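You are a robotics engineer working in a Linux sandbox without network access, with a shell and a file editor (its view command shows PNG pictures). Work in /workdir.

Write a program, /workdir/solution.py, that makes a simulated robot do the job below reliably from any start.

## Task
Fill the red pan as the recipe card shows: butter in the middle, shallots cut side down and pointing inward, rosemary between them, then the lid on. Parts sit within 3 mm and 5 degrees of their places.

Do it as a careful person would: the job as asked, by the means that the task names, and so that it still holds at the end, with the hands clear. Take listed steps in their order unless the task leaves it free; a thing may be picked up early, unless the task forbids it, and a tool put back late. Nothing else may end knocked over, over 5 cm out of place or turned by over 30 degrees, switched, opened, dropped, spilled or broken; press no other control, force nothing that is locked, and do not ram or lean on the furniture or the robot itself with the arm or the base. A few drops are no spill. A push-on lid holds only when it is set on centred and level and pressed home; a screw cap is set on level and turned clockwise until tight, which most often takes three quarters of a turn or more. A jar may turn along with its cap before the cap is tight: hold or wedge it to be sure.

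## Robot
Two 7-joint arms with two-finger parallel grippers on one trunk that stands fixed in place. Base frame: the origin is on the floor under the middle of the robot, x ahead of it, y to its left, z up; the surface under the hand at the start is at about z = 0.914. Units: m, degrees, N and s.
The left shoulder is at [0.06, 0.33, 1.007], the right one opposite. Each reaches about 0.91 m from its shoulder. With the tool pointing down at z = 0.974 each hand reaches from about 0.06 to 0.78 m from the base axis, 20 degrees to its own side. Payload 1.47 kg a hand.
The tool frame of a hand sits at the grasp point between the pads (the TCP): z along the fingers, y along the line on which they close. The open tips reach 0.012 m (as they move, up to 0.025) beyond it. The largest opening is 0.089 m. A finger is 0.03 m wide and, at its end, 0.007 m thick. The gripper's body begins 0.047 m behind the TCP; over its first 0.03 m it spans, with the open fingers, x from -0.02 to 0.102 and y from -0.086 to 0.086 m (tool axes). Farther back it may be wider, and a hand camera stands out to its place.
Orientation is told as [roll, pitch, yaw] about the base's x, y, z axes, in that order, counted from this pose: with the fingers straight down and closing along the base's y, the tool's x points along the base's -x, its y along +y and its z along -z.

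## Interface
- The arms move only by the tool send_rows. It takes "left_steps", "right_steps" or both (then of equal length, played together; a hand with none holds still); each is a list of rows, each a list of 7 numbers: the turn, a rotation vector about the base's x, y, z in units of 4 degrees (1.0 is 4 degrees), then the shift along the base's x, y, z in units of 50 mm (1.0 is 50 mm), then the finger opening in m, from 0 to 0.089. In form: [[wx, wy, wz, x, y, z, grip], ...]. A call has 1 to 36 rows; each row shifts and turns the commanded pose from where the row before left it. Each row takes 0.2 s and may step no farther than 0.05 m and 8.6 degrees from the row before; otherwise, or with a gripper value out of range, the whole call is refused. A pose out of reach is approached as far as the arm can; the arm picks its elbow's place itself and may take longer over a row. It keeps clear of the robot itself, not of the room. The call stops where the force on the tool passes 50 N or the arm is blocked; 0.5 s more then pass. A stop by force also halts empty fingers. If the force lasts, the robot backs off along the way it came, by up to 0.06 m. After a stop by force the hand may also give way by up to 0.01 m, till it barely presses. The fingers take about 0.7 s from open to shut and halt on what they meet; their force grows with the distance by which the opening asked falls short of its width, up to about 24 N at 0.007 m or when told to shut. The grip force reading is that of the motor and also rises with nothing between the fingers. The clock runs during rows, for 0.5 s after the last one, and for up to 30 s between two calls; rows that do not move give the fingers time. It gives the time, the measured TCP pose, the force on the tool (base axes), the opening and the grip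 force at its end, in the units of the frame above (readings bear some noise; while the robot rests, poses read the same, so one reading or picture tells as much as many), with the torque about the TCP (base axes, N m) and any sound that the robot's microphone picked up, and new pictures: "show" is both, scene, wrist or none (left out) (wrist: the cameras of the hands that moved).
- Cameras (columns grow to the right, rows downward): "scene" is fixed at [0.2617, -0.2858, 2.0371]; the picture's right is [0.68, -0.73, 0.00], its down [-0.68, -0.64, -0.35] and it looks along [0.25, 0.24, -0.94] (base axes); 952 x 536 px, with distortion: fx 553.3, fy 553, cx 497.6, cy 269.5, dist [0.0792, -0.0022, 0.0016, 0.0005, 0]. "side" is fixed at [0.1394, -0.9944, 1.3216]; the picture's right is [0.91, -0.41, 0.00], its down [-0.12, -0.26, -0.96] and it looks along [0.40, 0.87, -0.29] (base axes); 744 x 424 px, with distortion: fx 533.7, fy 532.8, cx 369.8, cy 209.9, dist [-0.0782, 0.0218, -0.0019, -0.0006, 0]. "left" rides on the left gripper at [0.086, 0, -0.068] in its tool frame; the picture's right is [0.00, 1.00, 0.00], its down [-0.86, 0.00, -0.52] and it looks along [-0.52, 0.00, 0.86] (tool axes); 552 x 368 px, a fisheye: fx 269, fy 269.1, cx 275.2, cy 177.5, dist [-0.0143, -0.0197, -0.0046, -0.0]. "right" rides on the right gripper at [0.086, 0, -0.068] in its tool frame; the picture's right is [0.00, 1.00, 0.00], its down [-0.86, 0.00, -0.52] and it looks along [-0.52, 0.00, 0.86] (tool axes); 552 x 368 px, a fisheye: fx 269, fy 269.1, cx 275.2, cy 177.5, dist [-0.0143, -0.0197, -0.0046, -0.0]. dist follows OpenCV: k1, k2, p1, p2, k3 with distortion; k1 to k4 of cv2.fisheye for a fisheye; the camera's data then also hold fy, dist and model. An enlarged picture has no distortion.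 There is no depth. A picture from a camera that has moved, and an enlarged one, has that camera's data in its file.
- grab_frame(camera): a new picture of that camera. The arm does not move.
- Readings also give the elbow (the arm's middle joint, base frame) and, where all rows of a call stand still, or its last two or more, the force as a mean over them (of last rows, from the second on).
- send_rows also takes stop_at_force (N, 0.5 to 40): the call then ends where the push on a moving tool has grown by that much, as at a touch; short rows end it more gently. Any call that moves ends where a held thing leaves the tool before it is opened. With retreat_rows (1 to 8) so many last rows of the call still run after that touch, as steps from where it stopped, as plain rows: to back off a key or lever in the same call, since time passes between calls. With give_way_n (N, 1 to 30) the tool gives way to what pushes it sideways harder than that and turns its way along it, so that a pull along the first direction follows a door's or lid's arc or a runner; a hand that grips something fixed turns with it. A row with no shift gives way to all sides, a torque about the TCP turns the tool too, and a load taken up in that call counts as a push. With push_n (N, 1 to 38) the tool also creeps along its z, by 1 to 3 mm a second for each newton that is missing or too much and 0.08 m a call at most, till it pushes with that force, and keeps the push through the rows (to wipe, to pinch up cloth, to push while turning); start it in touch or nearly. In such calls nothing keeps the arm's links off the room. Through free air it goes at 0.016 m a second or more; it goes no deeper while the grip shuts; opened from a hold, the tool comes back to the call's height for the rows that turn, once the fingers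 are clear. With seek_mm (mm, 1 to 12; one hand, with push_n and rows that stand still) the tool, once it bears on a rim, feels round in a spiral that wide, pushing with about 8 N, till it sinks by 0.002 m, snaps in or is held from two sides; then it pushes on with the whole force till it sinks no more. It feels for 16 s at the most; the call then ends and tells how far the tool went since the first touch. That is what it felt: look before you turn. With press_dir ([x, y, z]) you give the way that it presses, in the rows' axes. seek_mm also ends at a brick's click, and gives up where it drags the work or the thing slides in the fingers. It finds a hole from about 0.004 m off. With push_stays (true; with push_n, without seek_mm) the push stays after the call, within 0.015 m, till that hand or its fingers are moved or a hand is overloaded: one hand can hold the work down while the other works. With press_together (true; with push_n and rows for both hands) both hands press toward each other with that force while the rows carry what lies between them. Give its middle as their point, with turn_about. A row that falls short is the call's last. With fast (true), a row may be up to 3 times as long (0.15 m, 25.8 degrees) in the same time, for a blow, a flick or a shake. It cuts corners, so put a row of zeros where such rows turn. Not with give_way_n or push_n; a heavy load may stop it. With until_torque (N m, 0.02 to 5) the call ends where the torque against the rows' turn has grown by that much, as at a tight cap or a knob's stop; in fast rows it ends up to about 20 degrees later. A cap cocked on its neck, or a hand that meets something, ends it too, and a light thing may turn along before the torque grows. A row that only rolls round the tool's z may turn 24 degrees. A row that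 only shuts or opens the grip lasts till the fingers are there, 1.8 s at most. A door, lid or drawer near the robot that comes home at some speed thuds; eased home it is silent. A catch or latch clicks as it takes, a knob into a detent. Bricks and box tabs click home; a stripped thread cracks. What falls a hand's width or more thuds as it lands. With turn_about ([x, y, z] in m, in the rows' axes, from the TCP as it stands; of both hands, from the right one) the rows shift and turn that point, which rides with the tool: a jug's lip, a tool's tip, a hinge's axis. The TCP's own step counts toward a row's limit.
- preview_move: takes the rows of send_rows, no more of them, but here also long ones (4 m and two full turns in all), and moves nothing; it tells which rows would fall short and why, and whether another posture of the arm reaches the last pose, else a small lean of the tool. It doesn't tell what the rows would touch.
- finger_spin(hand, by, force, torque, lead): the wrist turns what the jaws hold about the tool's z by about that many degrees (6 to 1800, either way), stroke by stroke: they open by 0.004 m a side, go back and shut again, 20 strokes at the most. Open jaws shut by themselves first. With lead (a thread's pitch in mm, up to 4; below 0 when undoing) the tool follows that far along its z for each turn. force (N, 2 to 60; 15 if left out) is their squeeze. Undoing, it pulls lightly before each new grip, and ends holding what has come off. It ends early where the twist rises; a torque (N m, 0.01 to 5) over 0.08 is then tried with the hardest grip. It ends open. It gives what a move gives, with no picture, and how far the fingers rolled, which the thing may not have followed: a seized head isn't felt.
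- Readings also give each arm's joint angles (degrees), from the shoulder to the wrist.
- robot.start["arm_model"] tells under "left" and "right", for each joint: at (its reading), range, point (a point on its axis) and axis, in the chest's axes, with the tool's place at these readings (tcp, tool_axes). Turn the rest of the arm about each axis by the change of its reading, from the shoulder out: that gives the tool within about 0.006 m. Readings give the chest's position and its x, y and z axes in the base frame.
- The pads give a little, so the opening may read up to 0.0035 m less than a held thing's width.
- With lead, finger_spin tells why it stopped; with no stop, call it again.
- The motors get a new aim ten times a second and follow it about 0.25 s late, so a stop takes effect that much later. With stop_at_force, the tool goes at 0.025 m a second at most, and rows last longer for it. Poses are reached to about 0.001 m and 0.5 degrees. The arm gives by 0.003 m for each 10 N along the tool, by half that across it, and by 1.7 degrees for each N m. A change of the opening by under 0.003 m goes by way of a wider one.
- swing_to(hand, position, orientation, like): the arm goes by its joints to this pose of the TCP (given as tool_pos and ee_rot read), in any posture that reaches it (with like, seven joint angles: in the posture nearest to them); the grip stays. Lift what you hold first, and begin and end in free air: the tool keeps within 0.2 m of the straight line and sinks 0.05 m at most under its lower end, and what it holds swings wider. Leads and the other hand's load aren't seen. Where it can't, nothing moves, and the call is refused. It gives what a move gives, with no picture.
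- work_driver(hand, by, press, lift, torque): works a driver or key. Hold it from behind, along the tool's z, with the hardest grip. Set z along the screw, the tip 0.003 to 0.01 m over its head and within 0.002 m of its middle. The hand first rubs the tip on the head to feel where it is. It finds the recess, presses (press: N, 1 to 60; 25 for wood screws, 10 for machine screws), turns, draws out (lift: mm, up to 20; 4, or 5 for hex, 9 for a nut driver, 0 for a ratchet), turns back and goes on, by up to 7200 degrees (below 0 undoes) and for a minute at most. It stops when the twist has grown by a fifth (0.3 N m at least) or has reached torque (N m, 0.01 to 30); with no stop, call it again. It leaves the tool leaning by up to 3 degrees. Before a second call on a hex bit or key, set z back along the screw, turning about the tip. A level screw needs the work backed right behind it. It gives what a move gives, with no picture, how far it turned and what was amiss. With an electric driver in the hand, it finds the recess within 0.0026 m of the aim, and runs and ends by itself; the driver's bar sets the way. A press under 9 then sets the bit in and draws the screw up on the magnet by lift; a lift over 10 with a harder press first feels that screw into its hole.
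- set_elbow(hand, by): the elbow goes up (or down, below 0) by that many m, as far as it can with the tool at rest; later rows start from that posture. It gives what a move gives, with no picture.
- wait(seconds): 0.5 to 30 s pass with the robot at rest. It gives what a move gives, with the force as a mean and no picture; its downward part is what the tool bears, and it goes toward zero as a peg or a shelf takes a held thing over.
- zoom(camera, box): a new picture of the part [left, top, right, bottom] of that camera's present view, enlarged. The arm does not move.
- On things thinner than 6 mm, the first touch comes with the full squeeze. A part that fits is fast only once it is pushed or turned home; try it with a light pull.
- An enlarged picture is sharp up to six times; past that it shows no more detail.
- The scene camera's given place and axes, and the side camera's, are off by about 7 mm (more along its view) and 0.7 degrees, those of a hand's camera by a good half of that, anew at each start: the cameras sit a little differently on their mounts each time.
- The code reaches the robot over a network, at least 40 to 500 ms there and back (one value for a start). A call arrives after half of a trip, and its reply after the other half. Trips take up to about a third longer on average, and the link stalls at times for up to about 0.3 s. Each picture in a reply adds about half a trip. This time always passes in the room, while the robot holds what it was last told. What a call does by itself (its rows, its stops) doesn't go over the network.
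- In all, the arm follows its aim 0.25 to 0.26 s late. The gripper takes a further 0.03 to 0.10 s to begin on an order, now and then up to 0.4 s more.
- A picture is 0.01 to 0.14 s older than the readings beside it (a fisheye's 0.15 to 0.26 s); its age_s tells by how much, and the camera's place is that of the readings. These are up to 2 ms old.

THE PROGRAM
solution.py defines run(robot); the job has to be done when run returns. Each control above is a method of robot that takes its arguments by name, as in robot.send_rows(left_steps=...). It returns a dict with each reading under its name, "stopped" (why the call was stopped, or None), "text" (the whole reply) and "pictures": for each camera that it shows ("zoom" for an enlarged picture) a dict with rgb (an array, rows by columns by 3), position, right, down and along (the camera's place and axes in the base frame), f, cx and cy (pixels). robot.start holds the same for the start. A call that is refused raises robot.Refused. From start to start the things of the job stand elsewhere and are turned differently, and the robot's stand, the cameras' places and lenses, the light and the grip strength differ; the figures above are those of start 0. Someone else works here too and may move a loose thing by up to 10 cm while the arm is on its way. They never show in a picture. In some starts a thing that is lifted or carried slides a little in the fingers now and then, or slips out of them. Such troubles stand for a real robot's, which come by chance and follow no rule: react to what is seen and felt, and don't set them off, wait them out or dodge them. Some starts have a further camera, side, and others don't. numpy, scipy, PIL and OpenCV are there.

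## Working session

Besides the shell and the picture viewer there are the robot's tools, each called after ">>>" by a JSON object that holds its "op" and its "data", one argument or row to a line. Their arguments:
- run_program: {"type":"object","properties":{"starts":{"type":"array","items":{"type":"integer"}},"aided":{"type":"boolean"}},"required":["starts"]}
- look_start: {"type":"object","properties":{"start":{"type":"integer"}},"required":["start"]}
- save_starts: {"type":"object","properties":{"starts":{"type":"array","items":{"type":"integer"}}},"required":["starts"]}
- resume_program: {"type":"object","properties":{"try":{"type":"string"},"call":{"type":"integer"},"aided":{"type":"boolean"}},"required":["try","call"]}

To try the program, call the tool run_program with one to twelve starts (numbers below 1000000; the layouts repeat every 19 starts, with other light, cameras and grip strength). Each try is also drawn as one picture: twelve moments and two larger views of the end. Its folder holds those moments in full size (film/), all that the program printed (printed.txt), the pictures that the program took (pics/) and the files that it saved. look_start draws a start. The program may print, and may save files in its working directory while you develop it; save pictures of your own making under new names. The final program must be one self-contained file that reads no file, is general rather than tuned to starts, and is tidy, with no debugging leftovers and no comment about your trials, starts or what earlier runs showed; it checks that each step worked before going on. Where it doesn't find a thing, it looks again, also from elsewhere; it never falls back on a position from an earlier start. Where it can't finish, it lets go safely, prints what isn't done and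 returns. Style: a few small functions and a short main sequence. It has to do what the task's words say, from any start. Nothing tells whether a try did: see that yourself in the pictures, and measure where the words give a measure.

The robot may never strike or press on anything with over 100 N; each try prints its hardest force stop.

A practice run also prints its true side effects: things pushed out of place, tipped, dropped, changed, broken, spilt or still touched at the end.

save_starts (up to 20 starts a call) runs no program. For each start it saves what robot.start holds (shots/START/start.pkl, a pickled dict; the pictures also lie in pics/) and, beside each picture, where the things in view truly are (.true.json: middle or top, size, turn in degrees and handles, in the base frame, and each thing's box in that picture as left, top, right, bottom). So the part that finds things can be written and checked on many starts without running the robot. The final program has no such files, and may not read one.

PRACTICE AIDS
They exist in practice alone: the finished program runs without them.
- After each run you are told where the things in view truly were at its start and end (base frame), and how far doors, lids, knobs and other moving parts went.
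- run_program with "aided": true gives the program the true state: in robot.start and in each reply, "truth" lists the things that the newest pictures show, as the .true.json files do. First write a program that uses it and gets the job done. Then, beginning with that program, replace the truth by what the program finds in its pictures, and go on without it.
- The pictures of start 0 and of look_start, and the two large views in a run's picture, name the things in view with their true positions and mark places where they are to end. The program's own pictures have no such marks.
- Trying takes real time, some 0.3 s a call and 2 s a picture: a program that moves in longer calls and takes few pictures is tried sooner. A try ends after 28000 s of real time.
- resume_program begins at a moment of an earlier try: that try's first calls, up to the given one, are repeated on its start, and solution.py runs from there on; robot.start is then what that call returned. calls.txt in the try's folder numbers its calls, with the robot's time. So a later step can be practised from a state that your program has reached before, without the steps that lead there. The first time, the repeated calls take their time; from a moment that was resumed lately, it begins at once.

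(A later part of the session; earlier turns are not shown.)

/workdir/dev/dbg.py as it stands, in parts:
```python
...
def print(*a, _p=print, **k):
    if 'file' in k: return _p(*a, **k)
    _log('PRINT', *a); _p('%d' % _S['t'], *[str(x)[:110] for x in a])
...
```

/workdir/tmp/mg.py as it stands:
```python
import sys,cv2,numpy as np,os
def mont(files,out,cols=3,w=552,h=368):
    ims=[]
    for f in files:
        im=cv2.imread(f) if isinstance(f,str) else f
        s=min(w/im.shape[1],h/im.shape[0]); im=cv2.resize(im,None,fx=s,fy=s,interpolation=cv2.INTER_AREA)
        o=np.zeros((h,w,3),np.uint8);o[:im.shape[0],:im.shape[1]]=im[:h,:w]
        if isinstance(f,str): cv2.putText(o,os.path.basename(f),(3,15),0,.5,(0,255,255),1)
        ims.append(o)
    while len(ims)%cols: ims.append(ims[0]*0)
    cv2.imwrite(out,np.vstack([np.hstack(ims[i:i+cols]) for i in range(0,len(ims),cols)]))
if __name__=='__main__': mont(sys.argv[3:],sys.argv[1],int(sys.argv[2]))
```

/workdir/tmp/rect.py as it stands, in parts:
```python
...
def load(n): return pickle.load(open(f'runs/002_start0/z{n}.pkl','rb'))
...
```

```bash
cd /workdir; cat dev/p4_plan.py
```

```text
# ---------------------------------------------------------------- planning

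SPINS = {"butter": {0: 0, 90: 0},
         "shallot": {0: 0, 15: 6, -15: 6, 30: 16, -30: 16, 45: 30, -45: 30, 68: 45, -68: 45, 90: 40},
         "rosemary": {0: 0, 15: 12, -15: 12, 30: 24, -30: 24, 90: 25}}
WAIST = {"butter": np.zeros(3), "shallot": np.array([-0.006, 0, -0.003]), "rosemary": np.zeros(3)}
NEAT = 13
FLAT, UPTURNED = (0, 0, 0), (180, 0, 0)
NARROW = 0.008


def relief(ground, parts, middle):
    """A function that gives the height of what stands under points near the middle, with a small margin."""
    points = grid(Pose(middle), 0.2, 0.001)
    heights = np.float32(ground(points))
    for part in parts:
        body = part.pose.out(BODY[part.kind])
        cells = np.int32(np.round((body - points[0, 0])[:, :2] * 1000))
        np.maximum(heights, cv2.fillConvexPoly(0 * heights, cv2.convexHull(cells), body[:, 2].max()), out=heights)
    heights = cv2.dilate(heights, np.ones((3, 3)))

    def under(where):
        x, y = np.clip(np.round((where - points[0, 0])[:, :2] * 1000), 0, len(heights) - 1).astype(int).T
        return heights[y, x]
    return under


@functools.lru_cache(None)
def gripper_points(width, room):
    """Points (tool frame) on what the gripper sweeps as it shuts on this width from so much room a side."""
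    fingers = [(x, side * (width / 2 + share * (room + 0.007 + 0.47 * back)), tip_length(width) - back)
               for x in np.linspace(-0.015, 0.015, 7) for side in (-1, 1) for share in (0, 0.5, 1)
               for back in (0, 0.004, 0.009, 0.015, 0.022, 0.03, 0.045, 0.06)]
    body = itertools.product(np.linspace(-0.02, 0.102, 13), np.linspace(-0.086, 0.086, 17), [-0.047])
    wrist = itertools.product((-0.05, 0.102), np.linspace(-0.06, 0.06, 9), (-0.08, -0.11, -0.15))
    return np.array([*fingers, *body, *wrist])


def pad_losses(body, offset, tips):
    """The middle and width of a body between the fingers, and by what share the pads miss its widest point."""
    between = body[abs(body[:, 0] - offset) < 0.015]
    low, high = between[:, 1].min(), between[:, 1].max()
    touched = (abs(body[:, 0] - offset) < 0.0135) & (body[:, 2] < tips[:, None] - 0.0035)
    reach = np.array([np.where(touched, side * body[:, 1], -1).max(1) for side in (-1, 1)])
    full = np.array([-body[:, 1].min(), body[:, 1].max()])
    return (low + high) / 2, round(high - low, 3), (2 * (full[:, None] - reach) / full.sum()).max(0)


@functools.lru_cache(None)
def grasps(kind, lean):
    """The ways to hold a part that leans so: tool poses in its frame, with their widths, finger room and costs."""
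    over = turn(lean)
    found, base = [], (BODY[kind] @ over[2]).min()
    lifts = np.array([0.0015, 0.003, 0.005, 0.0075, 0.011])
    pitches = (0, 10, -10, 20, -20, 30, -30, 45, -45, 60, -60, 70, -70)
    for (spin, penalty), flip, pitch, roll in itertools.product(SPINS[kind].items(), (0, 180), pitches,
                                                                (0, 8, -8, 16, -16)):
        axes = turn((spin + flip) * UP) @ turn([0, pitch, 0]) @ turn([roll, 0, 0]) @ FINGERS_DOWN
        axes, up = over.T @ axes, axes[2]
        body = BODY[kind] @ axes
        for offset in (0, 0.006, -0.006, 0.012, -0.012, 0.019, -0.019):
            x, half = WAIST[kind] @ axes[:, 0] + offset, np.ptp(body[:, 1]) / 2
            lowest = up[0] * x - abs(up[0]) * 0.015 + up[1] * (body[:, 1].max() - half) - abs(up[1]) * (half + 0.012)
            tips = (base + lifts - lowest) / up[2]
            y, width, losses = pad_losses(body, x, tips)
            cost = penalty + 0.5 * abs(pitch) + 1.6 * abs(roll) + 1000 * abs(offset) + 120 * losses + 1200 * lifts
            firm = losses < 0.17 if width < 0.06 else (tips > 0.002) & (abs(offset) < 0.013)
            found += [(axes @ [x, y, tips[n] - tip_length(width)], axes, width, room, cost[n] + extra)
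                      for n in np.flatnonzero(firm) for room, extra in ((0.006, 0), (0.003, 8))]
    positions, axes, *others = map(np.array, zip(*found))
    return Pose(positions, axes), *others


class Move:
    """How one hand takes a part from the tool pose pick to the tool pose place, where it lies at goal."""

    def __init__(self, hand, pick, place, goal, width, room):
        self.hand, self.pick, self.place, self.goal = hand, pick, place, goal
        self.width, self.opening = width, min(width + 2 * room, WIDE_OPEN)
        slight = np.linalg.norm(place.p - pick.p) < 0.01 and np.linalg.norm(turn_of(place.R @ pick.R.T)) < 15
        level = place.p[2] + 0.006 if slight else PAN_RIM + 0.052
        self.over_pick, self.over_place = hand.raised(pick, level), hand.raised(place, level)


def plan_move(cell, hand, part, goals, lean=FLAT, limit=np.inf):
    """The best way for a hand to lay a part on one of the (pose, cost) goals, held as if it leaned so; or None."""
    def clear(pose, under, n):
        points = pose[n].out(gripper_points(widths[n], rooms[n]))
        return (points[:, 2] - under(points)).min() > 0.0008

    tools, widths, rooms, costs = grasps(part.kind, lean)
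    others, goal = [other for other in cell.parts if other is not part], goals[0][0]
    at_pick, at_place = (relief(cell.ground, others, point) for point in (part.pose.p, goal.p))
    if (at_place(goal.out(BODY[part.kind])) > cell.ground(goal.p) + 0.002).any():
        return None
    picks = [part.pose @ tools] + [part.pose @ Pose([0, 0, 0], turn([180, 0, 0])) @ tools] * (part.kind == "butter")
    places = [goal @ tools for goal, _ in goals]
    totals = np.where(costs < costs.min() + limit, costs, np.inf) + np.array(
        [[hand.strain(pick) + cell.penalty(pick)] for pick in picks]) + np.array(
        [hand.strain(place) + cost for place, (_, cost) in zip(places, goals)])
    free_pick = functools.lru_cache(None)(lambda i, n: clear(picks[i], at_pick, n))
    refused = []
    for i, j, n in zip(*np.unravel_index(np.argsort(totals, None)[:np.isfinite(totals).sum()], totals.shape)):
        if free_pick(i, n) and clear(places[j], at_place, n) and (i, j, *tools.R[n, 0]) not in refused:
            pick, place = picks[i][n], places[j][n]
            move = Move(hand, pick, place, goals[j][0], widths[n], rooms[n])
            path = [hand.raised(pick, TRAVEL_HEIGHT), pick, move.over_pick, move.over_place, place]
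            if cell.use(hand).can_follow(path):
                return move
            refused.append((i, j, *tools.R[n, 0]))
            if len(refused) > 20:
                break
    return None


def staging_goals(cell, part, goal, leans):
    """Poses on a free spot of the board, in reach of both hands, from which a part can go on to the goal."""
    spots = grid(Pose(at_height(cell.board.p, BOARD_TOP), cell.board.R), (0.075, 0.1), 0.005).reshape(-1, 3)
    margins = [hand.spare_reach(Pose(spots + 0.055 * UP, FINGERS_DOWN)) for hand in cell.hands]
    margins += [gap(spots, other.pose.p) - 0.075 for other in cell.parts if other is not part]
    spot = spots[(np.minimum(np.min(margins, 0), 0.02) - 0.02 * gap(spots, cell.board.p)).argmax()]
    yaw = goal.yaw + bearing(spot - cell.cook.shoulder) - bearing(goal.p - cell.cook.shoulder)
    return [(resting(part.kind, spot, yaw + change, lean), 0.05 * abs(change) + 1.5 * abs(lean[1]))
            for change in range(-135, 181, 45) for lean in leans]


def ways_to_right(part):
    """Pairs of the lean to hold a part by and the leans to set it down with, the best first. An upturned shallot
    is stood on end, so that it falls on its cut face; a rolled sprig goes back by one of its eight sides."""
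    if part.kind == "shallot" and part.pose.tilt > 100:
        yield UPTURNED, [(0, pitch, 0) for pitch in (-62, -50, -35, 35, 50, 62)]
    else:
        if part.roll:
            yield FLAT, [(-45 * np.sign(part.roll), 0, 0)]
        yield FLAT, [FLAT]
    if part.pose.tilt > 10:
        as_it_lies = tuple(turn_of(turn(-part.pose.yaw * UP) @ part.pose.R))
        yield as_it_lies, [as_it_lies]


def plan_drag(cell, hand, part):
    """The shut gripper's pose on top of a part and the shift that takes it to where there is more room; or None."""
    def crowding(shift):
        return under(np.r_[halo + shift / 2, halo + shift]).mean() + 0.002 * gap(top + shift, cell.board.p)

    body, points = part.pose.out(BODY[part.kind]), gripper_points(NARROW, 0.002)
    under = relief(cell.ground, [other for other in cell.parts if other is not part], part.pose.p)
    halo = (body[::7, None] + np.r_[0.012 * heading(np.arange(0, 360, 30)), 0.035 * heading(np.arange(0, 360, 45))])
    halo, waist = halo.reshape(-1, 3), part.pose.out(WAIST[part.kind] * [1, 1, 0])
    top = at_height(waist, body[gap(body, waist) < 0.012, 2].max())
    shifts = sorted(0.018 * heading(np.arange(0, 360, 15)), key=crowding)
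    for shift, lean, twist in itertools.product(shifts[:8], range(0, 46, 5), (0, 45, -45, 90, -90)):
        axes = hand.leaning(top, lean, twist).R
        depths = points @ axes[2]
        pose = Pose(top - axes @ points[depths < depths.min() + 0.0002].mean(0), axes)
        swept = np.linspace(pose.out(points), pose.out(points) + shift, 4).reshape(-1, 3)
        if np.isfinite(hand.strain(pose) + hand.strain(pose.moved(shift))) and (swept[:, 2] > under(swept)).all():
            return pose, shift
    return None
```

```bash
cd /workdir; cat dev/p5_job.py
```

```text
# ------------------------------------------------------ what is known so far

class Slot:
    """A place on the recipe card: angles count from the handle, about the middle of the pan's floor."""

    def __init__(self, kind, radius, angle, facing):
        self.kind, self.pose = kind, resting(kind, radius * heading(angle), angle + facing)


SEVENTH = 360 / 7
BUTTER = Slot("butter", 0, 0, 0)
SHALLOTS = [Slot("shallot", 0.0664, n * SEVENTH, 180) for n in (-3, -1, 0, 1, 3)]
ROSEMARY = [Slot("rosemary", 0.0637, n * SEVENTH, 0) for n in (-2, 2)]
RECIPE = [BUTTER, *SHALLOTS, *ROSEMARY]
PERIOD = {"butter": 90, "shallot": 360, "rosemary": 360}


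class Part:
    """A part as last seen; slot is set once it has been seen to lie in its place."""

    def __init__(self, kind, pose):
        self.kind, self.pose, self.roll, self.slot, self.staged = kind, pose, 0, None, False


class Cell:
    """The two hands and what they have seen of the counter."""

    def __init__(self, robot):
        self.robot, self.hands = robot, [Hand(robot, "left"), Hand(robot, "right")]
        self.setbacks = (Trouble, robot.Refused, ValueError, cv2.error)
        self.pan = self.board = self.cook = self.helper = None
        self.parts, self.doubts, self.failed_picks, self.surveys, self.fresh = [], [], [], 0, False

    def use(self, hand):
        """The hand, with the other one out of its way."""
        self.hands[hand is self.hands[0]].park()
        return hand

    def hands_for(self, part):
        return sorted(self.hands, key=lambda hand: gap(hand.shoulder, part.pose.p))

    def ground(self, points):
        """The height of the counter, the board or the pan under each point."""
        local = self.pan.into(points)
        radius = gap(local, 0)
        handle = (abs(local[..., 0] - 0.19) < 0.076) & (abs(local[..., 1]) < 0.014)
        on_board = (abs(self.board.into(points)[..., :2]) < BOARD_HALF).all(-1)
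        return np.select([radius < 0.121, handle, on_board],
                         [np.interp(radius, [0.106, 0.115], [PAN_FLOOR, PAN_RIM]), PAN_RIM, BOARD_TOP], COUNTER)

    def penalty(self, picks):
        """An extra cost for tool poses like those that have failed."""
        return sum(25 * ((gap(picks.p, failed.p) < 0.01) & (abs(picks.R[..., 1] @ failed.R[:, 1]) > 0.98))
                   for failed in self.failed_picks)

    def doubts_at(self, point):
        """How often something has gone wrong with a part at this point."""
        return sum(gap(point, doubt) < 0.03 for doubt in self.doubts)

    def parts_near(self, point, radius, but, placed=False):
        """The loose parts, or else the placed ones, around a point; the nearest first."""
        near = [part for part in self.parts
                if part is not but and bool(part.slot) == placed and gap(part.pose.p, point) < radius]
        return sorted(near, key=lambda part: (part.slot is BUTTER, gap(part.pose.p, point)))

    def part_for(self, slot):
        """The part that is in the slot, or else the handiest one of its kind."""
        def remoteness(part):
            return gap(part.pose.p, goal) + 0.15 * self.doubts_at(part.pose.p)

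        goal = self.pan.out(slot.pose.p)
        parts = [part for part in self.parts if part.kind == slot.kind and part.slot in (None, slot)]
        if not parts:
            raise Trouble(f"no free {slot.kind} is in view")
        return min(parts, key=lambda part: (part.slot is None, remoteness(part)))


def overview(cell):
    """Find the pan and the board roughly, and give the work in the pan to the hand nearer to it."""
    for hand in cell.hands:
        hand.park()
    pictures = [cell.robot.grab_frame(camera=name)["pictures"][name] for name in cell.robot.start["pictures"]]
    views = [balanced(picture) for picture in pictures + list(cell.robot.start["pictures"].values())]
    cell.pan = Pose(spot_pan(views, [0.55, 0], (0.4, 0.6))[0])
    cell.board = spot_board(views, [0.55, 0], (0.4, 0.6))[0]
    cell.cook, cell.helper = sorted(cell.hands, key=lambda hand: gap(hand.shoulder, cell.pan.p)
                                    - gap(hand.shoulder, cell.board.p))


def survey(cell):
    """Look over the counter with both hands: measure the board and the pan, and find the loose parts."""
    if cell.pan is None:
        overview(cell)
    shift = 0.07 * heading(140.0 * cell.surveys) * (cell.surveys > 0)
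    cell.surveys += 1
    over_board = cell.use(cell.helper).sweep(cell.board.p + shift)
    cell.board = measure_board(over_board, spot_board(over_board, cell.board.p, 0.35)[0])
    over_pan = cell.use(cell.cook).sweep(cell.pan.p)
    cell.pan = measure_pan(over_pan, spot_pan(over_pan, cell.pan.p, 0.3)[0])
    cell.parts = [part for part in cell.parts if part.slot]
    for part in cell.parts:
        part.pose = cell.pan @ part.slot.pose
    for kind in BODY:
        placed = [part.pose.out(BODY[kind]) for part in cell.parts if part.kind == kind]
        views = [view.without(placed) for view in over_board + over_pan]
        loose = list(sightings(views, (cell.board.p + cell.pan.p) / 2, kind))
        cell.parts += [Part(kind, pose) for pose in loose[:sum(slot.kind == kind for slot in RECIPE) - len(placed)]]
    cell.fresh = True


def inspect(cell, part):
    """Measure a part and its loose neighbours from close by."""
    near = part.pose.p
    upright_there = Pose(near + 0.04 * UP, FINGERS_DOWN)
    hand = max(cell.hands, key=lambda hand: min(hand.spare_reach(upright_there), 0) + 0.001 * (hand is cell.cook))
    wholes, close_ups = cell.use(hand).look(near, (0, 45, -45)[cell.doubts_at(near) % 3])
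    if gap(near, cell.pan.p) < RIM_RADIUS and gap(measure_rim(wholes, cell.pan.p), cell.pan.p) > 0.0015:
        raise Trouble("the pan has moved")
    pose = measure_part(part.kind, close_ups, near, cell.ground)
    if gap(pose.p, near) > 0.03:
        raise Trouble(f"the {part.kind} is not where it was")
    part.pose, part.roll = match_needles(close_ups, pose) if part.kind == "rosemary" and pose.tilt < 1 else (pose, 0)
    for other in cell.parts_near(pose.p, 0.08, part):
        with contextlib.suppress(Trouble):
            pose = measure_part(other.kind, wholes, other.pose.p, cell.ground)
            other.pose = pose if gap(pose.p, other.pose.p) < 0.02 else other.pose


# ---------------------------------------------------------------- handling

def take(hand, pick, width, opening):
    """Put the open fingers round a thing and squeeze it."""
    hover = pick.backed(0.03)
    hand.opening = opening
    hand.move(hand.raised(hover, max(TRAVEL_HEIGHT, hover.p[2] + 0.03)))
    if not hand.feel(hover, 0.005):
        hand.settle(hover)
        if not (hand.feel(pick.backed(0.004), 0.0025) or hand.feel(pick, 0.001)):
            hand.settle(pick)
        elif hand.distance(pick) < 0.003:
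            hand.move(hand.pose.backed(0.001))
    if hand.distance(pick) > 0.004:
        raise Trouble("the fingers met something on their way down")
    for less in (0.005, 0.009, 0.013):
        hand.grip(width - less)
        if hand.reading("grip_force") > 7:
            break
    if not hand.holding():
        raise Trouble("the fingers shut on nothing")


def set_down(hand, pose):
    """Lower what the hand holds until it touches down at about this tool pose."""
    for height, step in ((0.025, 0.005), (0.006, 0.0025)):
        if hand.pose.p[2] > pose.p[2] + height + 0.002 and hand.feel(pose.moved(height * UP), step):
            break
    else:
        hand.settle(pose.moved(0.006 * UP))
        hand.feel(pose.moved(-0.006 * UP), 0.001, force=2)
    if hand.distance(pose) > 0.014:
        raise Trouble("something is in the way" if hand.holding() else "it slipped from the fingers")


def carry(cell, part, move):
    """Make a planned move; if it goes wrong with the part in the hand, put the part back."""
    hand, part.slot = cell.use(move.hand), None
    try:
        take(hand, move.pick, move.width, move.opening)
        lifted = Pose(at_height(move.pick.p, min(move.pick.p[2] + 0.025, move.over_pick.p[2])), move.pick.R)
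        cell.doubts = [doubt for doubt in cell.doubts if gap(doubt, part.pose.p) > 0.03]
        hand.move(lifted, move.over_pick, move.over_place, step=(0.008, 0.02, 0.03))
        if not hand.holding():
            raise Trouble(f"the {part.kind} slipped from the fingers")
        set_down(hand, move.place)
        part.pose = move.goal
    except Trouble:
        cell.failed_picks.append(move.pick)
        if hand.holding():
            hand.move(hand.raised(hand.pose, move.over_pick.p[2]), move.over_pick, step=0.02)
            set_down(hand, move.pick)
        raise
    finally:
        hand.let_go(move.opening)


def drag(hand, part, pose, shift):
    """Press lightly on a part with the shut fingers and draw it a little way."""
    hand.opening, part.slot = NARROW, None
    try:
        hand.move(hand.raised(pose, TRAVEL_HEIGHT))
        if not (hand.feel(pose.moved(0.008 * UP), 0.004) or hand.feel(pose.moved(-0.01 * UP), 0.001, force=2)):
            raise Trouble(f"the fingers did not meet the {part.kind}")
        hand.send(hand.still(4) + hand.rows_through([hand.pose.moved(shift)], 0.002), push_n=3)
        part.pose = part.pose.moved(shift)
    finally:
        hand.let_go(NARROW + 0.004)


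def nudge(cell, part):
    """Draw a part to where there is more room around it; false if neither hand can."""
    cell.doubts.append(part.pose.p)
    for hand in cell.hands_for(part):
        plan = plan_drag(cell, hand, part)
        if plan:
            drag(cell.use(hand), part, *plan)
            return True
    return False


def set_aside(cell, part, goal):
    """Lay a part on a free spot of the board, righted if that can be done; false if it cannot be held."""
    for (held, leans), hand in itertools.product(ways_to_right(part), cell.hands_for(part)):
        move = plan_move(cell, hand, part, staging_goals(cell, part, goal, leans), held)
        if move:
            carry(cell, part, move)
            part.staged = True
            return True
    return False


def advance(cell, part, goal):
    """Make one move that brings a part to its goal or makes that possible."""
    in_the_way = cell.parts_near(goal.p, 0.06, part)
    if not in_the_way:
        goals = [(Pose.flat(goal.p, goal.yaw + spin), 0) for spin in range(0, 360, PERIOD[part.kind])]
        level = part.pose.tilt < 1 and not part.roll
        move = level and plan_move(cell, cell.cook, part, goals, limit=np.inf if part.staged else NEAT)
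        if move:
            return carry(cell, part, move)
        if set_aside(cell, part, goal) or cell.doubts_at(part.pose.p) < 5 and nudge(cell, part):
            return
        in_the_way = cell.parts_near(part.pose.p, 0.08, part) + cell.parts_near(part.pose.p, 0.06, part, placed=True)
    for other in in_the_way:
        inspect(cell, other)
        if set_aside(cell, other, goal) or nudge(cell, other):
            return
    raise Trouble(f"there is no way to move the {part.kind}")


def misplacement(part, goal):
    """How far a part is from its goal, as a share of the 3 mm and 5 degrees allowed."""
    angle = np.linalg.norm([wrap(part.pose.yaw - goal.yaw, PERIOD[part.kind]), part.pose.tilt, part.roll])
    return max(np.linalg.norm(part.pose.p - goal.p) / 0.003, angle / 5)


def fill(cell, slot, share):
    """Work until a part is seen in the slot within this share of what is allowed; true if it was there already."""
    part = None
    for attempt in range(24):
        try:
            if not cell.fresh:
                survey(cell)
            part, goal = part or cell.part_for(slot), cell.pan @ slot.pose
            part.slot = None
            if cell.doubts_at(part.pose.p) % 4 == 3:
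                nudge(cell, part)
            inspect(cell, part)
            part.roll *= attempt < 14
            if misplacement(part, goal) < share:
                part.slot = slot
                return attempt == 0
            if gap(part.pose.p, goal.p) < 0.01:
                share = min(share + 0.05, 0.8)
            advance(cell, part, goal)
        except cell.setbacks as trouble:
            print(f"{slot.kind}: {trouble}; looking again")
            cell.doubts += [part.pose.p] if part else []
            part, cell.fresh = None, False
    raise Trouble(f"the {slot.kind} could not be put in its place")


def fill_step(cell, slots, earlier):
    """Fill the slots of one step of the card, the farthest from the board first; then check all that is in."""
    for slot in sorted(slots, key=lambda slot: -gap(cell.pan.out(slot.pose.p), cell.board.p)):
        fill(cell, slot, 0.4)
    for _ in range(3):
        if all([fill(cell, slot, 0.65) for slot in earlier + slots]):
            return


# --------------------------------------------------------------------- lid

LID_RADIUS, KNOB_WIDTH, LID_RISE = 0.121, 0.034, 0.043
LID_UNDERSIDE = np.array([[0, 60, 110, 112, 114, 121, 122], [-18, -23, -37, -45, -38, -38, 500]]) / 1000


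def measure_knob(hand, near):
    """The middle of the lid's knob: where the rays to it in two close-ups meet."""
    views = hand.look(near)[1]
    spots, scores = zip(*(spot_knob([view], near, 0.0005) for view in views))
    rays = [(spot - view.pose.p) / (spot - view.pose.p)[2] for spot, view in zip(spots, views)]
    rise = (spots[1] - spots[0]) @ (rays[0] - rays[1]) / gap(*rays) ** 2
    ends = np.array(spots) + rise * np.array(rays)
    if min(scores) < 0.15 or gap(*ends) > 0.003 or abs(rise) > 0.015:
        raise Trouble("the lid's knob is not where it was expected")
    return ends.mean(0)


def find_knob(cell, near):
    """Roughly where the lid's knob is: at any height near a point or, with none, on the counter around the pan."""
    views = cell.use(cell.cook).sweep(cell.pan.p)
    with contextlib.suppress(Trouble):
        cell.pan = measure_pan(views, spot_pan(views, cell.pan.p, 0.15)[0])
    if near is None:
        tiles = grid(Pose(at_height(cell.pan.p, KNOB_MIDDLE)), 0.4, 0.1)
        tiles = tiles[gap(tiles, cell.pan.p) < 0.45]
    else:
        views = cell.cook.look(at_height(near, KNOB_MIDDLE + 0.03))[0]
        tiles = [grid(Pose(at_height(near, z)), 0.1, 0.1) for z in KNOB_MIDDLE + np.linspace(0, 0.05, 8)]
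    point, score = max((spot_knob(views, tile, 0.001) for tile in np.reshape(tiles, (-1, 3))), key=lambda spot: spot[1])
    if score < 0.14:
        raise Trouble("the lid is not in view")
    return point


def lid_lean(cell, knob):
    """The axes of a lid that lies on the pan or leans on it: those with which it clears best what is under it."""
    def clearance(axes):
        local = Pose(knob, axes).into(under)
        return (np.interp(gap(local, 0), *LID_UNDERSIDE) - local[:, 2]).min()

    under = grid(Pose(knob), 0.14, 0.003).reshape(-1, 3)
    under[:, 2] = cell.ground(under)
    return max(turn(grid(Pose([0, 0, 0]), 27, 1.5).reshape(-1, 3)), key=clearance)


def clear_of_pan(cell, knob):
    """The nearest place of the knob from where the lid can rise past the pan and its handle."""
    for _ in range(5):
        along = np.clip(cell.pan.into(knob)[0], 0, 0.255)
        for point, reach in ((cell.pan.p, 0.128), (cell.pan.p + along * cell.pan.R[:, 0], 0.02)):
            knob = knob + max(LID_RADIUS + reach - gap(knob, point), 0) * heading(bearing(knob - point))
    return knob


def lid_path(cell, hand, knob, seat):
    """The tool's poses that take the lid by its knob from where it lies to its seat."""
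    level, on_counter = np.eye(3), knob[2] < KNOB_MIDDLE + 0.008
    axes = level if on_counter or gap(knob, seat) < 0.02 else lid_lean(cell, knob)
    free, high = (clear_of_pan(cell, knob) if on_counter else knob) + 0.004 * UP, seat[2] + 0.033
    stops = [(knob, axes), (knob + 0.004 * UP, axes), (free, axes),
             (at_height(free, high), level), (at_height(seat, high), level), (seat, level)]
    for lean in range(0, 66, 5):
        path = [Pose(point, axes @ hand.leaning(point, lean).R).backed(tip_length(KNOB_WIDTH) - 0.012)
                for point, axes in stops]
        if all(hand.spare_reach(pose) > 0.002 for pose in path[:3] + path[4:]):
            return [hand.within_reach(pose) for pose in path]
    raise Trouble("the lid is out of reach")


def move_lid(hand, pick, lifted, free, high, over, seat):
    """Carry the lid along its path; if it touches something on the way, put it back."""
    try:
        take(hand, pick, KNOB_WIDTH, KNOB_WIDTH + 0.02)
        hand.grip(KNOB_WIDTH - 0.015)
        hand.move(lifted, free, high, step=(0.002, 0.005, 0.012), rest=2)
        stopped = hand.feel(over, 0.005)
        if not hand.holding():
            raise Trouble("the lid slipped from the fingers")
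        if stopped:
            hand.move(high, step=0.01)
            set_down(hand, free)
            raise Trouble("the lid met something on its way")
        set_down(hand, seat)
    finally:
        hand.let_go(KNOB_WIDTH + 0.02, seat.p[2] + 0.06)


def put_lid_on(cell):
    """Work until the lid's knob is seen over the middle of the pan; every fourth time, measure the pan anew."""
    places = itertools.cycle([None, *cell.pan.out(0.25 * heading(np.array([35, -35]))), cell.pan.p])
    near, seat = next(places), None
    for attempt in range(12):
        try:
            knob = measure_knob(cell.cook, find_knob(cell, near) if seat is None else seat)
            seat = at_height(cell.pan.p, KNOB_MIDDLE + LID_RISE)
            if gap(knob, seat) < min(0.0013 + 0.0002 * attempt, 0.0024) and abs(knob[2] - seat[2]) < 0.004:
                return
            move_lid(cell.cook, *lid_path(cell, cell.cook, knob, seat))
            if attempt % 4 == 3:
                near, seat = seat, None
        except cell.setbacks as trouble:
            print(f"lid: {trouble}; looking again")
            near, seat = next(places) if seat is None else cell.cook.pose.p, None
    raise Trouble("the lid could not be put on")


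# --------------------------------------------------------------------- job

def run(robot):
    cell = Cell(robot)
    try:
        fill(cell, BUTTER, 0.4)
        fill_step(cell, SHALLOTS, [BUTTER])
        fill_step(cell, ROSEMARY, [BUTTER, *SHALLOTS])
        put_lid_on(cell)
        print("Done: the pan is filled and its lid is on.")
    except Trouble as trouble:
        missing = [slot.kind for slot in RECIPE if all(part.slot is not slot for part in cell.parts)]
        print(f"Stopped: {trouble}. Not in place: {', '.join(missing + ['lid'])}.")
    for hand in cell.hands:
        with contextlib.suppress(*cell.setbacks):
            hand.park()
```

```bash
cd /workdir; ls runs | tail -20; cat dev/dbg.py; cat tmp/lg.py; grep -n "" runs/028_start96/log.txt | awk -F: '{print}' | sed -n 1,5p; grep -n -i "fell short" runs/028_start96/log.txt | head
```

```text
023_start140
024_start129
025_start129
026_start76
026_start77
026_start82
026_start83
026_start89
026_start91
026_start92
026_start94
027_start92
028_start79
028_start82
028_start88
028_start89
028_start90
028_start92
028_start94
028_start96


# ================================================================ development logging
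import pickle as _pk, time as _tm, traceback as _tb
_LIMIT = 2600
_F = open('log.txt', 'w'); _P = open('log.pkl', 'wb'); _S = dict(truth=[], t=0, n=0, cell=None, short=[])
def _log(*a):
    print('%6.1f #%d' % (_S['t'], _S['n']), *a, file=_F, flush=True)
def print(*a, _p=print, **k):
    if 'file' in k: return _p(*a, **k)
    _log('PRINT', *a); _p('%d' % _S['t'], *[str(x)[:110] for x in a])
def _keep(tag, views, **k):
    vs = [dict(v.picture, rgb=cv2.imencode('.png', v.picture['rgb'], [cv2.IMWRITE_PNG_COMPRESSION, 1])[1]) for v in views]
    _pk.dump(dict(tag=tag, t=_S['t'], n=_S['n'], pics=vs, truth=_S['truth'], **k), _P); _P.flush()
def _r(x, n=1): return np.round(x, n).tolist()
def _truth(kind, p):
    ts = [t for t in _S['truth'] if kind in t['name']]
    return min(ts, key=lambda t: np.linalg.norm(np.array(t['centre']) - p)) if ts else None
def _cmp(kind, pose):
    t = _truth(kind, pose.p)
    return '' if not t else 'err %s yaw %.1f tilt %.0f/%d' % (_r((pose.p - t['centre']) * 1000), wrap(pose.yaw - t['yaw'], PERIOD.get(kind, 180)), pose.tilt, t['tilt'])
class _Robot:
    def __init__(s, r): s.r = r; s.start = r.start; s.Refused = r.Refused
    def __getattr__(s, name):
        def call(**k):
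            try: out = getattr(s.r, name)(**k)
            except Exception as e:
                _log('EXC', name, e); raise
            if _S['t'] > _LIMIT: raise RuntimeError('dev time limit')
            _S['n'] += 1; _S['t'] = out.get('time_s', _S['t'])
            if name == 'grab_frame' and out.get('truth'): _S['truth'] = out['truth']
            if out.get('stopped'): _log('  stopped', name, out['stopped'][:150])
            if name == 'preview_move' and 'fall short' in out['text']: _log('  preview', out['text'][:300])
            for line in out['text'].splitlines():
                if 'sound' in line.lower() or 'heard' in line.lower(): _log('  SOUND', line)
            return out
        return call
def _wrap(name, before=None, after=None, owner=None):
    f = getattr(owner, name) if owner else globals()[name]
    def g(*a, **k):
        if before: before(*a, **k)
        out = f(*a, **k)
        if after: after(out, *a, **k)
        return out
    setattr(owner, name, g) if owner else globals().__setitem__(name, g)
def _meta(h):
    c = _S['cell']
    return dict(hand=h.name, mount=(h.mount.p, h.mount.R), white=h.white, pan=(c.pan.p, c.pan.R), board=(c.board.p, c.board.R))
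def _st(h): return '%s p%s tw%.0f lean%.0f j7 %.0f w%.1f g%.1f F%s' % (h.name, _r(h.pose.p, 4), h.twist(h.pose), 180 - h.pose.tilt, h.reading('joint angles')[6], h.reading('width') * 1000, h.reading('grip_force'), _r(h.reading('ft_force')))
def _err(h, pose): return 'd%s r%s' % (_r((h.pose.p - pose.p) * 1000), _r(turn_of(h.pose.R @ pose.R.T)))
_wrap('__init__', after=lambda o, s, r: _S.update(cell=s), owner=Cell)
_wrap('look', after=lambda o, h, p, *a: _keep('look', o[0] + o[1], point=p, kind=_S.get('kind'), **_meta(h)), owner=Hand)
_wrap('sweep', after=lambda o, h, p: _keep('sweep', o, point=p, **_meta(h)), owner=Hand)
_wrap('overview', after=lambda o, c: _log('overview', _r(c.pan.p, 3), _r(c.board.p, 3), c.cook.name))
def _surveyed(o, c):
    t = _truth('enamel', c.pan.p)
    _log('survey pan', _r(c.pan.p, 4), _r(c.pan.yaw), t and (_r((c.pan.out(np.array([.0725, 0, .02])) - t['centre']) * 1000), t['yaw']), 'board', _cmp('bamboo', c.board), 'cpu %.0f' % _tm.process_time())
    for p in c.parts: _log('   ', p.kind, _r(p.pose.p, 3), bool(p.slot), _cmp(p.kind, p.pose))
_wrap('survey', after=_surveyed)
_wrap('inspect', before=lambda c, p: _S.update(kind=p.kind), after=lambda o, c, p: _log('inspect', p.kind, _r(p.pose.p, 4), _r(p.pose.yaw), 'tilt %.0f' % p.pose.tilt, 'roll', p.roll, _cmp(p.kind, p.pose)))
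_wrap('measure_rim', after=lambda o, v, c: _log('  rim', _r((o - c)[:2] * 1000)))
def _mis(o, p, g):
    if gap(p.pose.p, g.p) < .03: _log('  OFF %s %.2f' % (p.kind, o), _r(g.into(p.pose.p) * 1000), _r(wrap(p.pose.yaw - g.yaw, PERIOD[p.kind])))
_wrap('misplacement', after=_mis)
def _carry(c, part, m):
    g = part.pose.R.T @ m.pick.R
    tag = m.hand.name[0].upper() + part.kind[0] + ('~' if gap(m.goal.p, c.pan.p) > .1 else '!' if gap(part.pose.p, m.goal.p) < .02 else '>')
    _S['short'].append(tag)
    _log('CARRY', tag, 'lean %.0f/%.0f twist %.0f/%.0f spin %.0f pitch %.0f roll %.0f at %s w %.0f/%.0f' % (180 - m.pick.tilt, 180 - m.place.tilt, m.hand.twist(m.pick), m.hand.twist(m.place), wrap(bearing(g[:, 1]) - 90, 180), np.degrees(np.arcsin(g[2, 0])), np.degrees(np.arcsin(g[2, 1])), _r(part.pose.into(m.pick.out(UP * tip_length(m.width))) * 1000), m.width * 1000, m.opening * 1000), 'goal', _r(m.goal.p, 4), _r(m.goal.yaw))
_wrap('carry', before=_carry)
_wrap('drag', before=lambda h, p, a, b: (_S['short'].append('N'), _log('NUDGE', _r(a.p, 4), _r(b, 4))), after=lambda o, h, p, a, b: _log('  nudged', _st(h)))
_wrap('take', after=lambda o, h, pick, *a: _log('  took', _st(h), _err(h, pick)))
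_wrap('set_down', before=lambda h, pose: _log('  over', _st(h)), after=lambda o, h, pose: _log('  down', _st(h), _err(h, pose)))
_wrap('measure_knob', before=lambda h, n: _S.update(kind='knob'), after=lambda o, h, n: _log('knob', _r(o, 4), _truth('lid', o)))
_wrap('spot_knob', after=lambda o, v, n, step: o[1] > .1 and _log('  spot_knob', _r(o[0], 4), _r(o[1], 2), step))
_wrap('lid_path', after=lambda o, c, h, k, s: _log('LID', [_r(p.p, 3) for p in o], 'lean %.0f' % (180 - o[0].tilt)))
_run = run
def run(robot):
    try: _run(_Robot(robot))
    except Exception:
        _log(_tb.format_exc()); print(_tb.format_exc()[-600:], file=__import__('sys').stdout)
    print('cpu %.0f' % _tm.process_time(), ' '.join(_S['short']))
import os; exec(open(os.environ.get('SRC','/workdir/dev/all.py')).read())
import pickle,sys,time,glob,os
sys.path.insert(0,'/workdir/tmp')
from mg import mont
def entries(run):
    with open(f'/workdir/runs/{run}/log.pkl','rb') as f:
        while True:
            try: e=pickle.load(f)
            except EOFError: return
            e['run']=run;yield e
def views(e):
    return [View(dict(p,rgb=cv2.imdecode(p['rgb'],-1)),Pose(*e['mount']),e['white']) for p in e['pics']]
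def cell_of(e):
    c=Cell.__new__(Cell);c.pan=Pose(*e['pan']);c.board=Pose(*e['board']);return c
def truth(e,kind,p):
    ts=[t for t in e['truth'] if kind in t['name']]
    return min(ts,key=lambda t:np.linalg.norm(np.array(t['centre'])-p)) if ts else None
def raw(v): return v.picture['rgb'][:,:,::-1].copy()
def sheet(ims,n,name='tmp/a.png',size=None):
    if size: ims=[cv2.resize(i,size,interpolation=cv2.INTER_AREA) for i in ims]
    while len(ims)%n: ims.append(ims[0]*0)
    cv2.imwrite('/workdir/'+name,np.vstack([np.hstack(ims[i:i+n]) for i in range(0,len(ims),n)]))
1:  14.3 #8 overview [0.46, -0.279, 0.954] [0.47, 0.048, 0.92] right
2:  81.9 #30   rim [-3.2, 3.7]
3:  81.9 #30 survey pan [0.4598, -0.2753, 0.919] -125.2 ([0.1, -0.6, 0.0], -125.0) board  cpu 50
4:  81.9 #30     butter [0.377, 0.059, 0.93] False err [-2.3, 2.0, -4.0] yaw -7.7 tilt 0/0
5:  81.9 #30     shallot [0.464, 0.019, 0.93] False err [-2.2, -3.1, -5.0] yaw -179.1 tilt 0/0
75: 618.7 #255 PRINT shallot: the right hand fell short of its pose; looking again
```

```bash
cd /workdir; sed -n 55,95p runs/028_start96/log.txt | cut -c1-330; ls runs/028_start96; sed -n 240,262p runs/028_start96/calls.txt | cut -c1-250
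```

```text
 443.8 #191   over left p[0.4756, 0.0556, 1.0157] tw-86 lean0 j7 -84 w31.8 g8.4 F[-0.6, 0.3, 0.3]
 452.6 #195   stopped send_rows stopped in row 7 (left hand): the force on the tool changed by as much as was asked; the commanded pose now lies on the row's line, as far along as th
 452.6 #195   down left p[0.4779, 0.0565, 0.9569] tw-86 lean0 j7 -83 w31.8 g8.0 F[-0.3, 0.3, 1.0] d[0.3, -0.1, 2.9] r[0.0, 0.0, -0.4]
 471.1 #205 inspect shallot [0.4753, 0.0505, 0.9355] -118.7 tilt 0 roll 0 err [0.3, -0.5, 0.5] yaw 0.3 tilt 0/0
 471.1 #206 CARRY Rs> lean 0/0 twist 19/18 spin 0 pitch 0 roll 0 at [-6.0, 0.0, -8.0] w 33/45 goal [0.5179, -0.2431, 0.9285] -150.9
 492.6 #216   took right p[0.4784, 0.0559, 0.9523] tw19 lean0 j7 -14 w32.7 g13.5 F[-0.2, 0.7, 0.2] d[0.2, 0.2, -0.2] r[-0.1, 0.0, 0.0]
 492.6 #216 FORCED DROP at [-108.0, -10.0, 97.0]
 500.2 #219 PRINT shallot: the shallot slipped from the fingers; looking again
 560.8 #243   rim [-3.1, 3.0]
 560.8 #243 survey pan [0.4597, -0.2754, 0.919] -125.2 ([-0.0, -0.6, 0.0], -125.0) board  cpu 108
 560.8 #243     butter [0.46, -0.275, 0.928] True err [-0.3, -0.4, 0.5] yaw -0.2 tilt 0/0
 560.8 #243     shallot [0.478, -0.339, 0.928] True err [0.3, -1.1, 0.5] yaw -0.7 tilt 0/0
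 560.8 #243     shallot [0.421, -0.33, 0.928] True err [-0.5, -0.6, 0.5] yaw -0.2 tilt 0/0
 560.8 #243     shallot [0.393, -0.279, 0.928] True err [0.4, -0.3, 0.5] yaw 0.4 tilt 0/0
 560.8 #243     shallot [0.518, -0.117, 0.93] False err [2.6, -1.4, 8.0] yaw -9.8 tilt 0/157
 560.8 #243     shallot [0.625, 0.162, 0.93] False err [-1.8, -11.5, -0.0] yaw -144.8 tilt 0/22
 560.8 #243     rosemary [0.323, -0.005, 0.93] False err [2.7, -8.8, 8.0] yaw 1.8 tilt 0/0
 560.8 #243     rosemary [0.647, 0.026, 0.93] False err [-1.4, -2.2, 5.0] yaw 178.5 tilt 0/7
 601.3 #249 inspect shallot [0.5145, -0.1171, 0.9227] 140.4 tilt 155 roll 0 err [-0.5, -1.1, 0.7] yaw -0.6 tilt 155/157
 601.3 #250 CARRY Rs~ lean 54/49 twist 109/-117 spin -8 pitch -70 roll 3 at [-10.7, 0.7, -11.1] w 34/46 goal [0.4745, 0.0511, 0.954] 106.0
 618.7 #255 PRINT shallot: the right hand fell short of its pose; looking again
 682.7 #279   rim [-2.9, 2.9]
 682.7 #279 survey pan [0.4598, -0.2755, 0.919] -125.2 ([0.0, -0.8, 0.0], -125.0) board  cpu 140
 682.7 #279     butter [0.46, -0.276, 0.928] True err [-0.2, -0.5, 0.5] yaw -0.2 tilt 0/0
 682.7 #279     shallot [0.478, -0.339, 0.928] True err [0.4, -1.3, 0.5] yaw -0.8 tilt 0/0
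 682.7 #279     shallot [0.422, -0.33, 0.928] True err [-0.5, -0.8, 0.5] yaw -0.2 tilt 0/0
 682.7 #279     shallot [0.394, -0.279, 0.928] True err [0.5, -0.4, 0.5] yaw 0.4 tilt 0/0
 682.7 #279     shallot [0.517, -0.117, 0.93] False err [2.4, -1.2, 8.0] yaw -5.1 tilt 0/157
 682.7 #279     shallot [0.624, 0.167, 0.93] False err [-3.3, -7.0, -0.0] yaw -163.4 tilt 0/22
 682.7 #279     rosemary [0.647, 0.026, 0.93] False err [-1.3, -2.2, 5.0] yaw -179.0 tilt 0/7
 682.7 #279     rosemary [0.324, -0.005, 0.93] False err [4.1, -8.9, 8.0] yaw 2.1 tilt 0/0
 721.6 #285 inspect shallot [0.5152, -0.1158, 0.9231] 141.0 tilt 157 roll 0 err [0.2, 0.2, 1.1] yaw -0.0 tilt 157/157
 721.6 #286 CARRY Rs~ lean 28/71 twist -78/-89 spin 4 pitch 45 roll -11 at [-2.8, 0.2, -8.3] w 33/45 goal [0.4748, 0.051, 0.954] -29.1
 748.1 #297   took right p[0.5279, -0.1171, 0.9541] tw-78 lean28 j7 83 w33.6 g13.2 F[0.3, -0.5, 0.3] d[0.6, 0.5, 0.4] r[-0.2, 0.0, -0.0]
 753.1 #298   over right p[0.4462, 0.0693, 1.0167] tw-89 lean71 j7 137 w33.6 g14.1 F[-0.9, 0.7, 0.2]
 761.2 #301   stopped send_rows stopped in row 10 (right hand): the force on the tool changed by as much as was asked; the commanded pose now lies on the row's line, as far along as 
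 761.2 #301   down right p[0.4488, 0.0686, 0.9603] tw-90 lean71 j7 143 w33.6 g13.7 F[-0.4, -1.0, 0.4] d[0.9, -0.2, -0.4] r[-0.1, -0.4, -0.4]
 774.8 #309 inspect shallot [0.4583, 0.0611, 0.9355] -34.0 tilt 0 roll 0 err [0.3, 0.1, 0.5] yaw -0.0 tilt 0/0
 774.8 #310 CARRY Rs> lean 0/0 twist 101/18 spin 0 pitch 0 roll 0 at [-6.0, 0.0, -8.0] w 33/45 goal [0.5179, -0.2432, 0.9285] -150.9
 795.6 #319   took right p[0.4538, 0.0646, 0.9523] tw101 lean0 j7 -73 w32.7 g11.4 F[-0.4, -0.2, 0.1] d[0.5, 0.1, -0.2] r[-0.3, -0.3, 0.1]
 795.6 #319 FORCED DROP at [-114.0, -23.0, 97.0]
calls.txt
film
film.png
log.pkl
log.txt
pics
printed.txt
solution.py
240 555.3 s send_rows
241 555.7 s grab_frame
242 560.8 s send_rows
243 561.1 s grab_frame
244 597.6 s send_rows
245 598.0 s grab_frame
246 598.6 s zoom
247 601.3 s send_rows
248 601.7 s grab_frame
249 602.2 s zoom
250 606.5 s preview_move
251 611.0 s send_rows
252 613.9 s send_rows
253 615.4 s send_rows
254 616.6 s send_rows
255 618.7 s send_rows
256 624.0 s send_rows
257 625.4 s set_elbow
258 632.6 s send_rows
259 633.0 s grab_frame
260 637.3 s send_rows
261 637.6 s grab_frame
262 640.9 s send_rows
```

```bash
cd /workdir; ls shots | head -40; python - <<'E'
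import json,glob,numpy as np
for s in range(19):
    fs=glob.glob(f'/workdir/shots/{s}/pics/*.true.json')
    if not fs: continue
    th={}
    for f in fs:
        d=json.load(open(f))
        for t in (d if isinstance(d,list) else d.get('things',d.get('truth'))):
            th[t['name']]=t
    print(s)
    for n,t in th.items():
        if any(k in n for k in ('shallot','rosemary','butter')): continue
        print('   ',n[:40],np.round(t.get('centre',t.get('top')),3).tolist(),t.get('size'),t.get('yaw'))
E
```

```text
0
1
10
11
12
13
14
15
16
17
18
2
3
4
5
6
7
8
9
0
    red enamel pan [0.518, -0.184, 0.939] [0.385, 0.24, 0.05] -125.0
    glass pan lid [0.521, -0.381, 0.94] [0.242, 0.242, 0.052] -62.0
    bamboo board [0.531, 0.173, 0.92] [0.23, 0.28, 0.012] -94.0
1
    red enamel pan [0.418, -0.334, 0.939] [0.385, 0.24, 0.05] -125.0
    glass pan lid [0.391, -0.59, 0.94] [0.242, 0.242, 0.052] -91.0
    bamboo board [0.475, 0.051, 0.92] [0.23, 0.28, 0.012] -92.0
2
    red enamel pan [0.568, -0.235, 0.939] [0.385, 0.24, 0.05] -125.0
    glass pan lid [0.582, -0.422, 0.94] [0.242, 0.242, 0.052] -82.0
    bamboo board [0.58, 0.11, 0.92] [0.23, 0.28, 0.012] -90.0
3
    red enamel pan [0.509, -0.297, 0.939] [0.385, 0.24, 0.05] -124.0
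    glass pan lid [0.526, -0.539, 0.94] [0.242, 0.242, 0.052] -82.0
    bamboo board [0.602, 0.086, 0.92] [0.23, 0.28, 0.012] -86.0
4
    red enamel pan [0.518, -0.284, 0.939] [0.385, 0.24, 0.05] -125.0
    glass pan lid [0.48, -0.511, 0.94] [0.242, 0.242, 0.052] -88.0
    bamboo board [0.522, 0.098, 0.92] [0.23, 0.28, 0.012] -88.0
5
    red enamel pan [0.568, -0.285, 0.939] [0.385, 0.24, 0.05] -125.0
    glass pan lid [0.553, -0.51, 0.94] [0.242, 0.242, 0.052] -93.0
    bamboo board [0.58, 0.06, 0.92] [0.23, 0.28, 0.012] -90.0
6
    red enamel pan [0.467, -0.139, 0.939] [0.385, 0.24, 0.05] -121.0
    glass pan lid [0.499, -0.391, 0.94] [0.242, 0.242, 0.052] -94.0
    bamboo board [0.48, 0.21, 0.92] [0.23, 0.28, 0.012] -90.0
7
    red enamel pan [0.745, -0.234, 0.939] [0.385, 0.24, 0.05] -79.0
    glass pan lid [0.892, -0.405, 0.94] [0.242, 0.242, 0.052] -32.0
    bamboo board [0.502, 0.067, 0.92] [0.23, 0.28, 0.012] -43.0
8
    red enamel pan [0.418, -0.234, 0.939] [0.385, 0.24, 0.05] -125.0
    glass pan lid [0.422, -0.431, 0.94] [0.242, 0.242, 0.052] -95.0
    bamboo board [0.43, 0.11, 0.92] [0.23, 0.28, 0.012] -90.0
9
    red enamel pan [0.518, -0.234, 0.939] [0.385, 0.24, 0.05] -125.0
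    glass pan lid [0.477, -0.458, 0.94] [0.242, 0.242, 0.052] -89.0
    bamboo board [0.53, 0.11, 0.92] [0.23, 0.28, 0.012] -90.0
10
    red enamel pan [0.468, -0.184, 0.939] [0.385, 0.24, 0.05] -125.0
    glass pan lid [0.442, -0.381, 0.94] [0.242, 0.242, 0.052] -85.0
    bamboo board [0.483, 0.202, 0.92] [0.23, 0.28, 0.012] -94.0
11
    red enamel pan [0.468, -0.184, 0.939] [0.385, 0.24, 0.05] -125.0
    glass pan lid [0.469, -0.441, 0.94] [0.242, 0.242, 0.052] -89.0
    bamboo board [0.465, 0.17, 0.92] [0.23, 0.28, 0.012] -90.0
12
    red enamel pan [0.568, -0.185, 0.939] [0.385, 0.24, 0.05] -125.0
    glass pan lid [0.553, -0.418, 0.94] [0.242, 0.242, 0.052] -88.0
    bamboo board [0.58, 0.16, 0.92] [0.23, 0.28, 0.012] -90.0
13
    red enamel pan [0.52, -0.242, 0.939] [0.385, 0.24, 0.05] -123.0
    glass pan lid [0.525, -0.474, 0.94] [0.242, 0.242, 0.052] -86.0
    bamboo board [0.53, 0.11, 0.92] [0.23, 0.28, 0.012] -90.0
14
    red enamel pan [0.464, -0.242, 0.939] [0.385, 0.24, 0.05] -123.0
    glass pan lid [0.505, -0.49, 0.94] [0.242, 0.242, 0.052] -93.0
    bamboo board [0.476, 0.143, 0.92] [0.23, 0.28, 0.012] -87.0
15
    red enamel pan [0.568, -0.184, 0.939] [0.385, 0.24, 0.05] -125.0
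    glass pan lid [0.603, -0.387, 0.94] [0.242, 0.242, 0.052] -92.0
    bamboo board [0.58, 0.16, 0.92] [0.23, 0.28, 0.012] -90.0
16
    red enamel pan [0.426, -0.192, 0.939] [0.385, 0.24, 0.05] -120.0
    glass pan lid [0.45, -0.442, 0.94] [0.242, 0.242, 0.052] -97.0
    bamboo board [0.43, 0.16, 0.92] [0.23, 0.28, 0.012] -90.0
17
    red enamel pan [0.618, -0.234, 0.939] [0.385, 0.24, 0.05] -125.0
    glass pan lid [0.618, -0.47, 0.94] [0.242, 0.242, 0.052] -75.0
    bamboo board [0.63, 0.11, 0.92] [0.23, 0.28, 0.012] -90.0
18
    red enamel pan [0.458, -0.2, 0.939] [0.385, 0.24, 0.05] -126.0
    glass pan lid [0.491, -0.394, 0.94] [0.242, 0.242, 0.052] -84.0
    bamboo board [0.48, 0.16, 0.92] [0.23, 0.28, 0.012] -90.0
```

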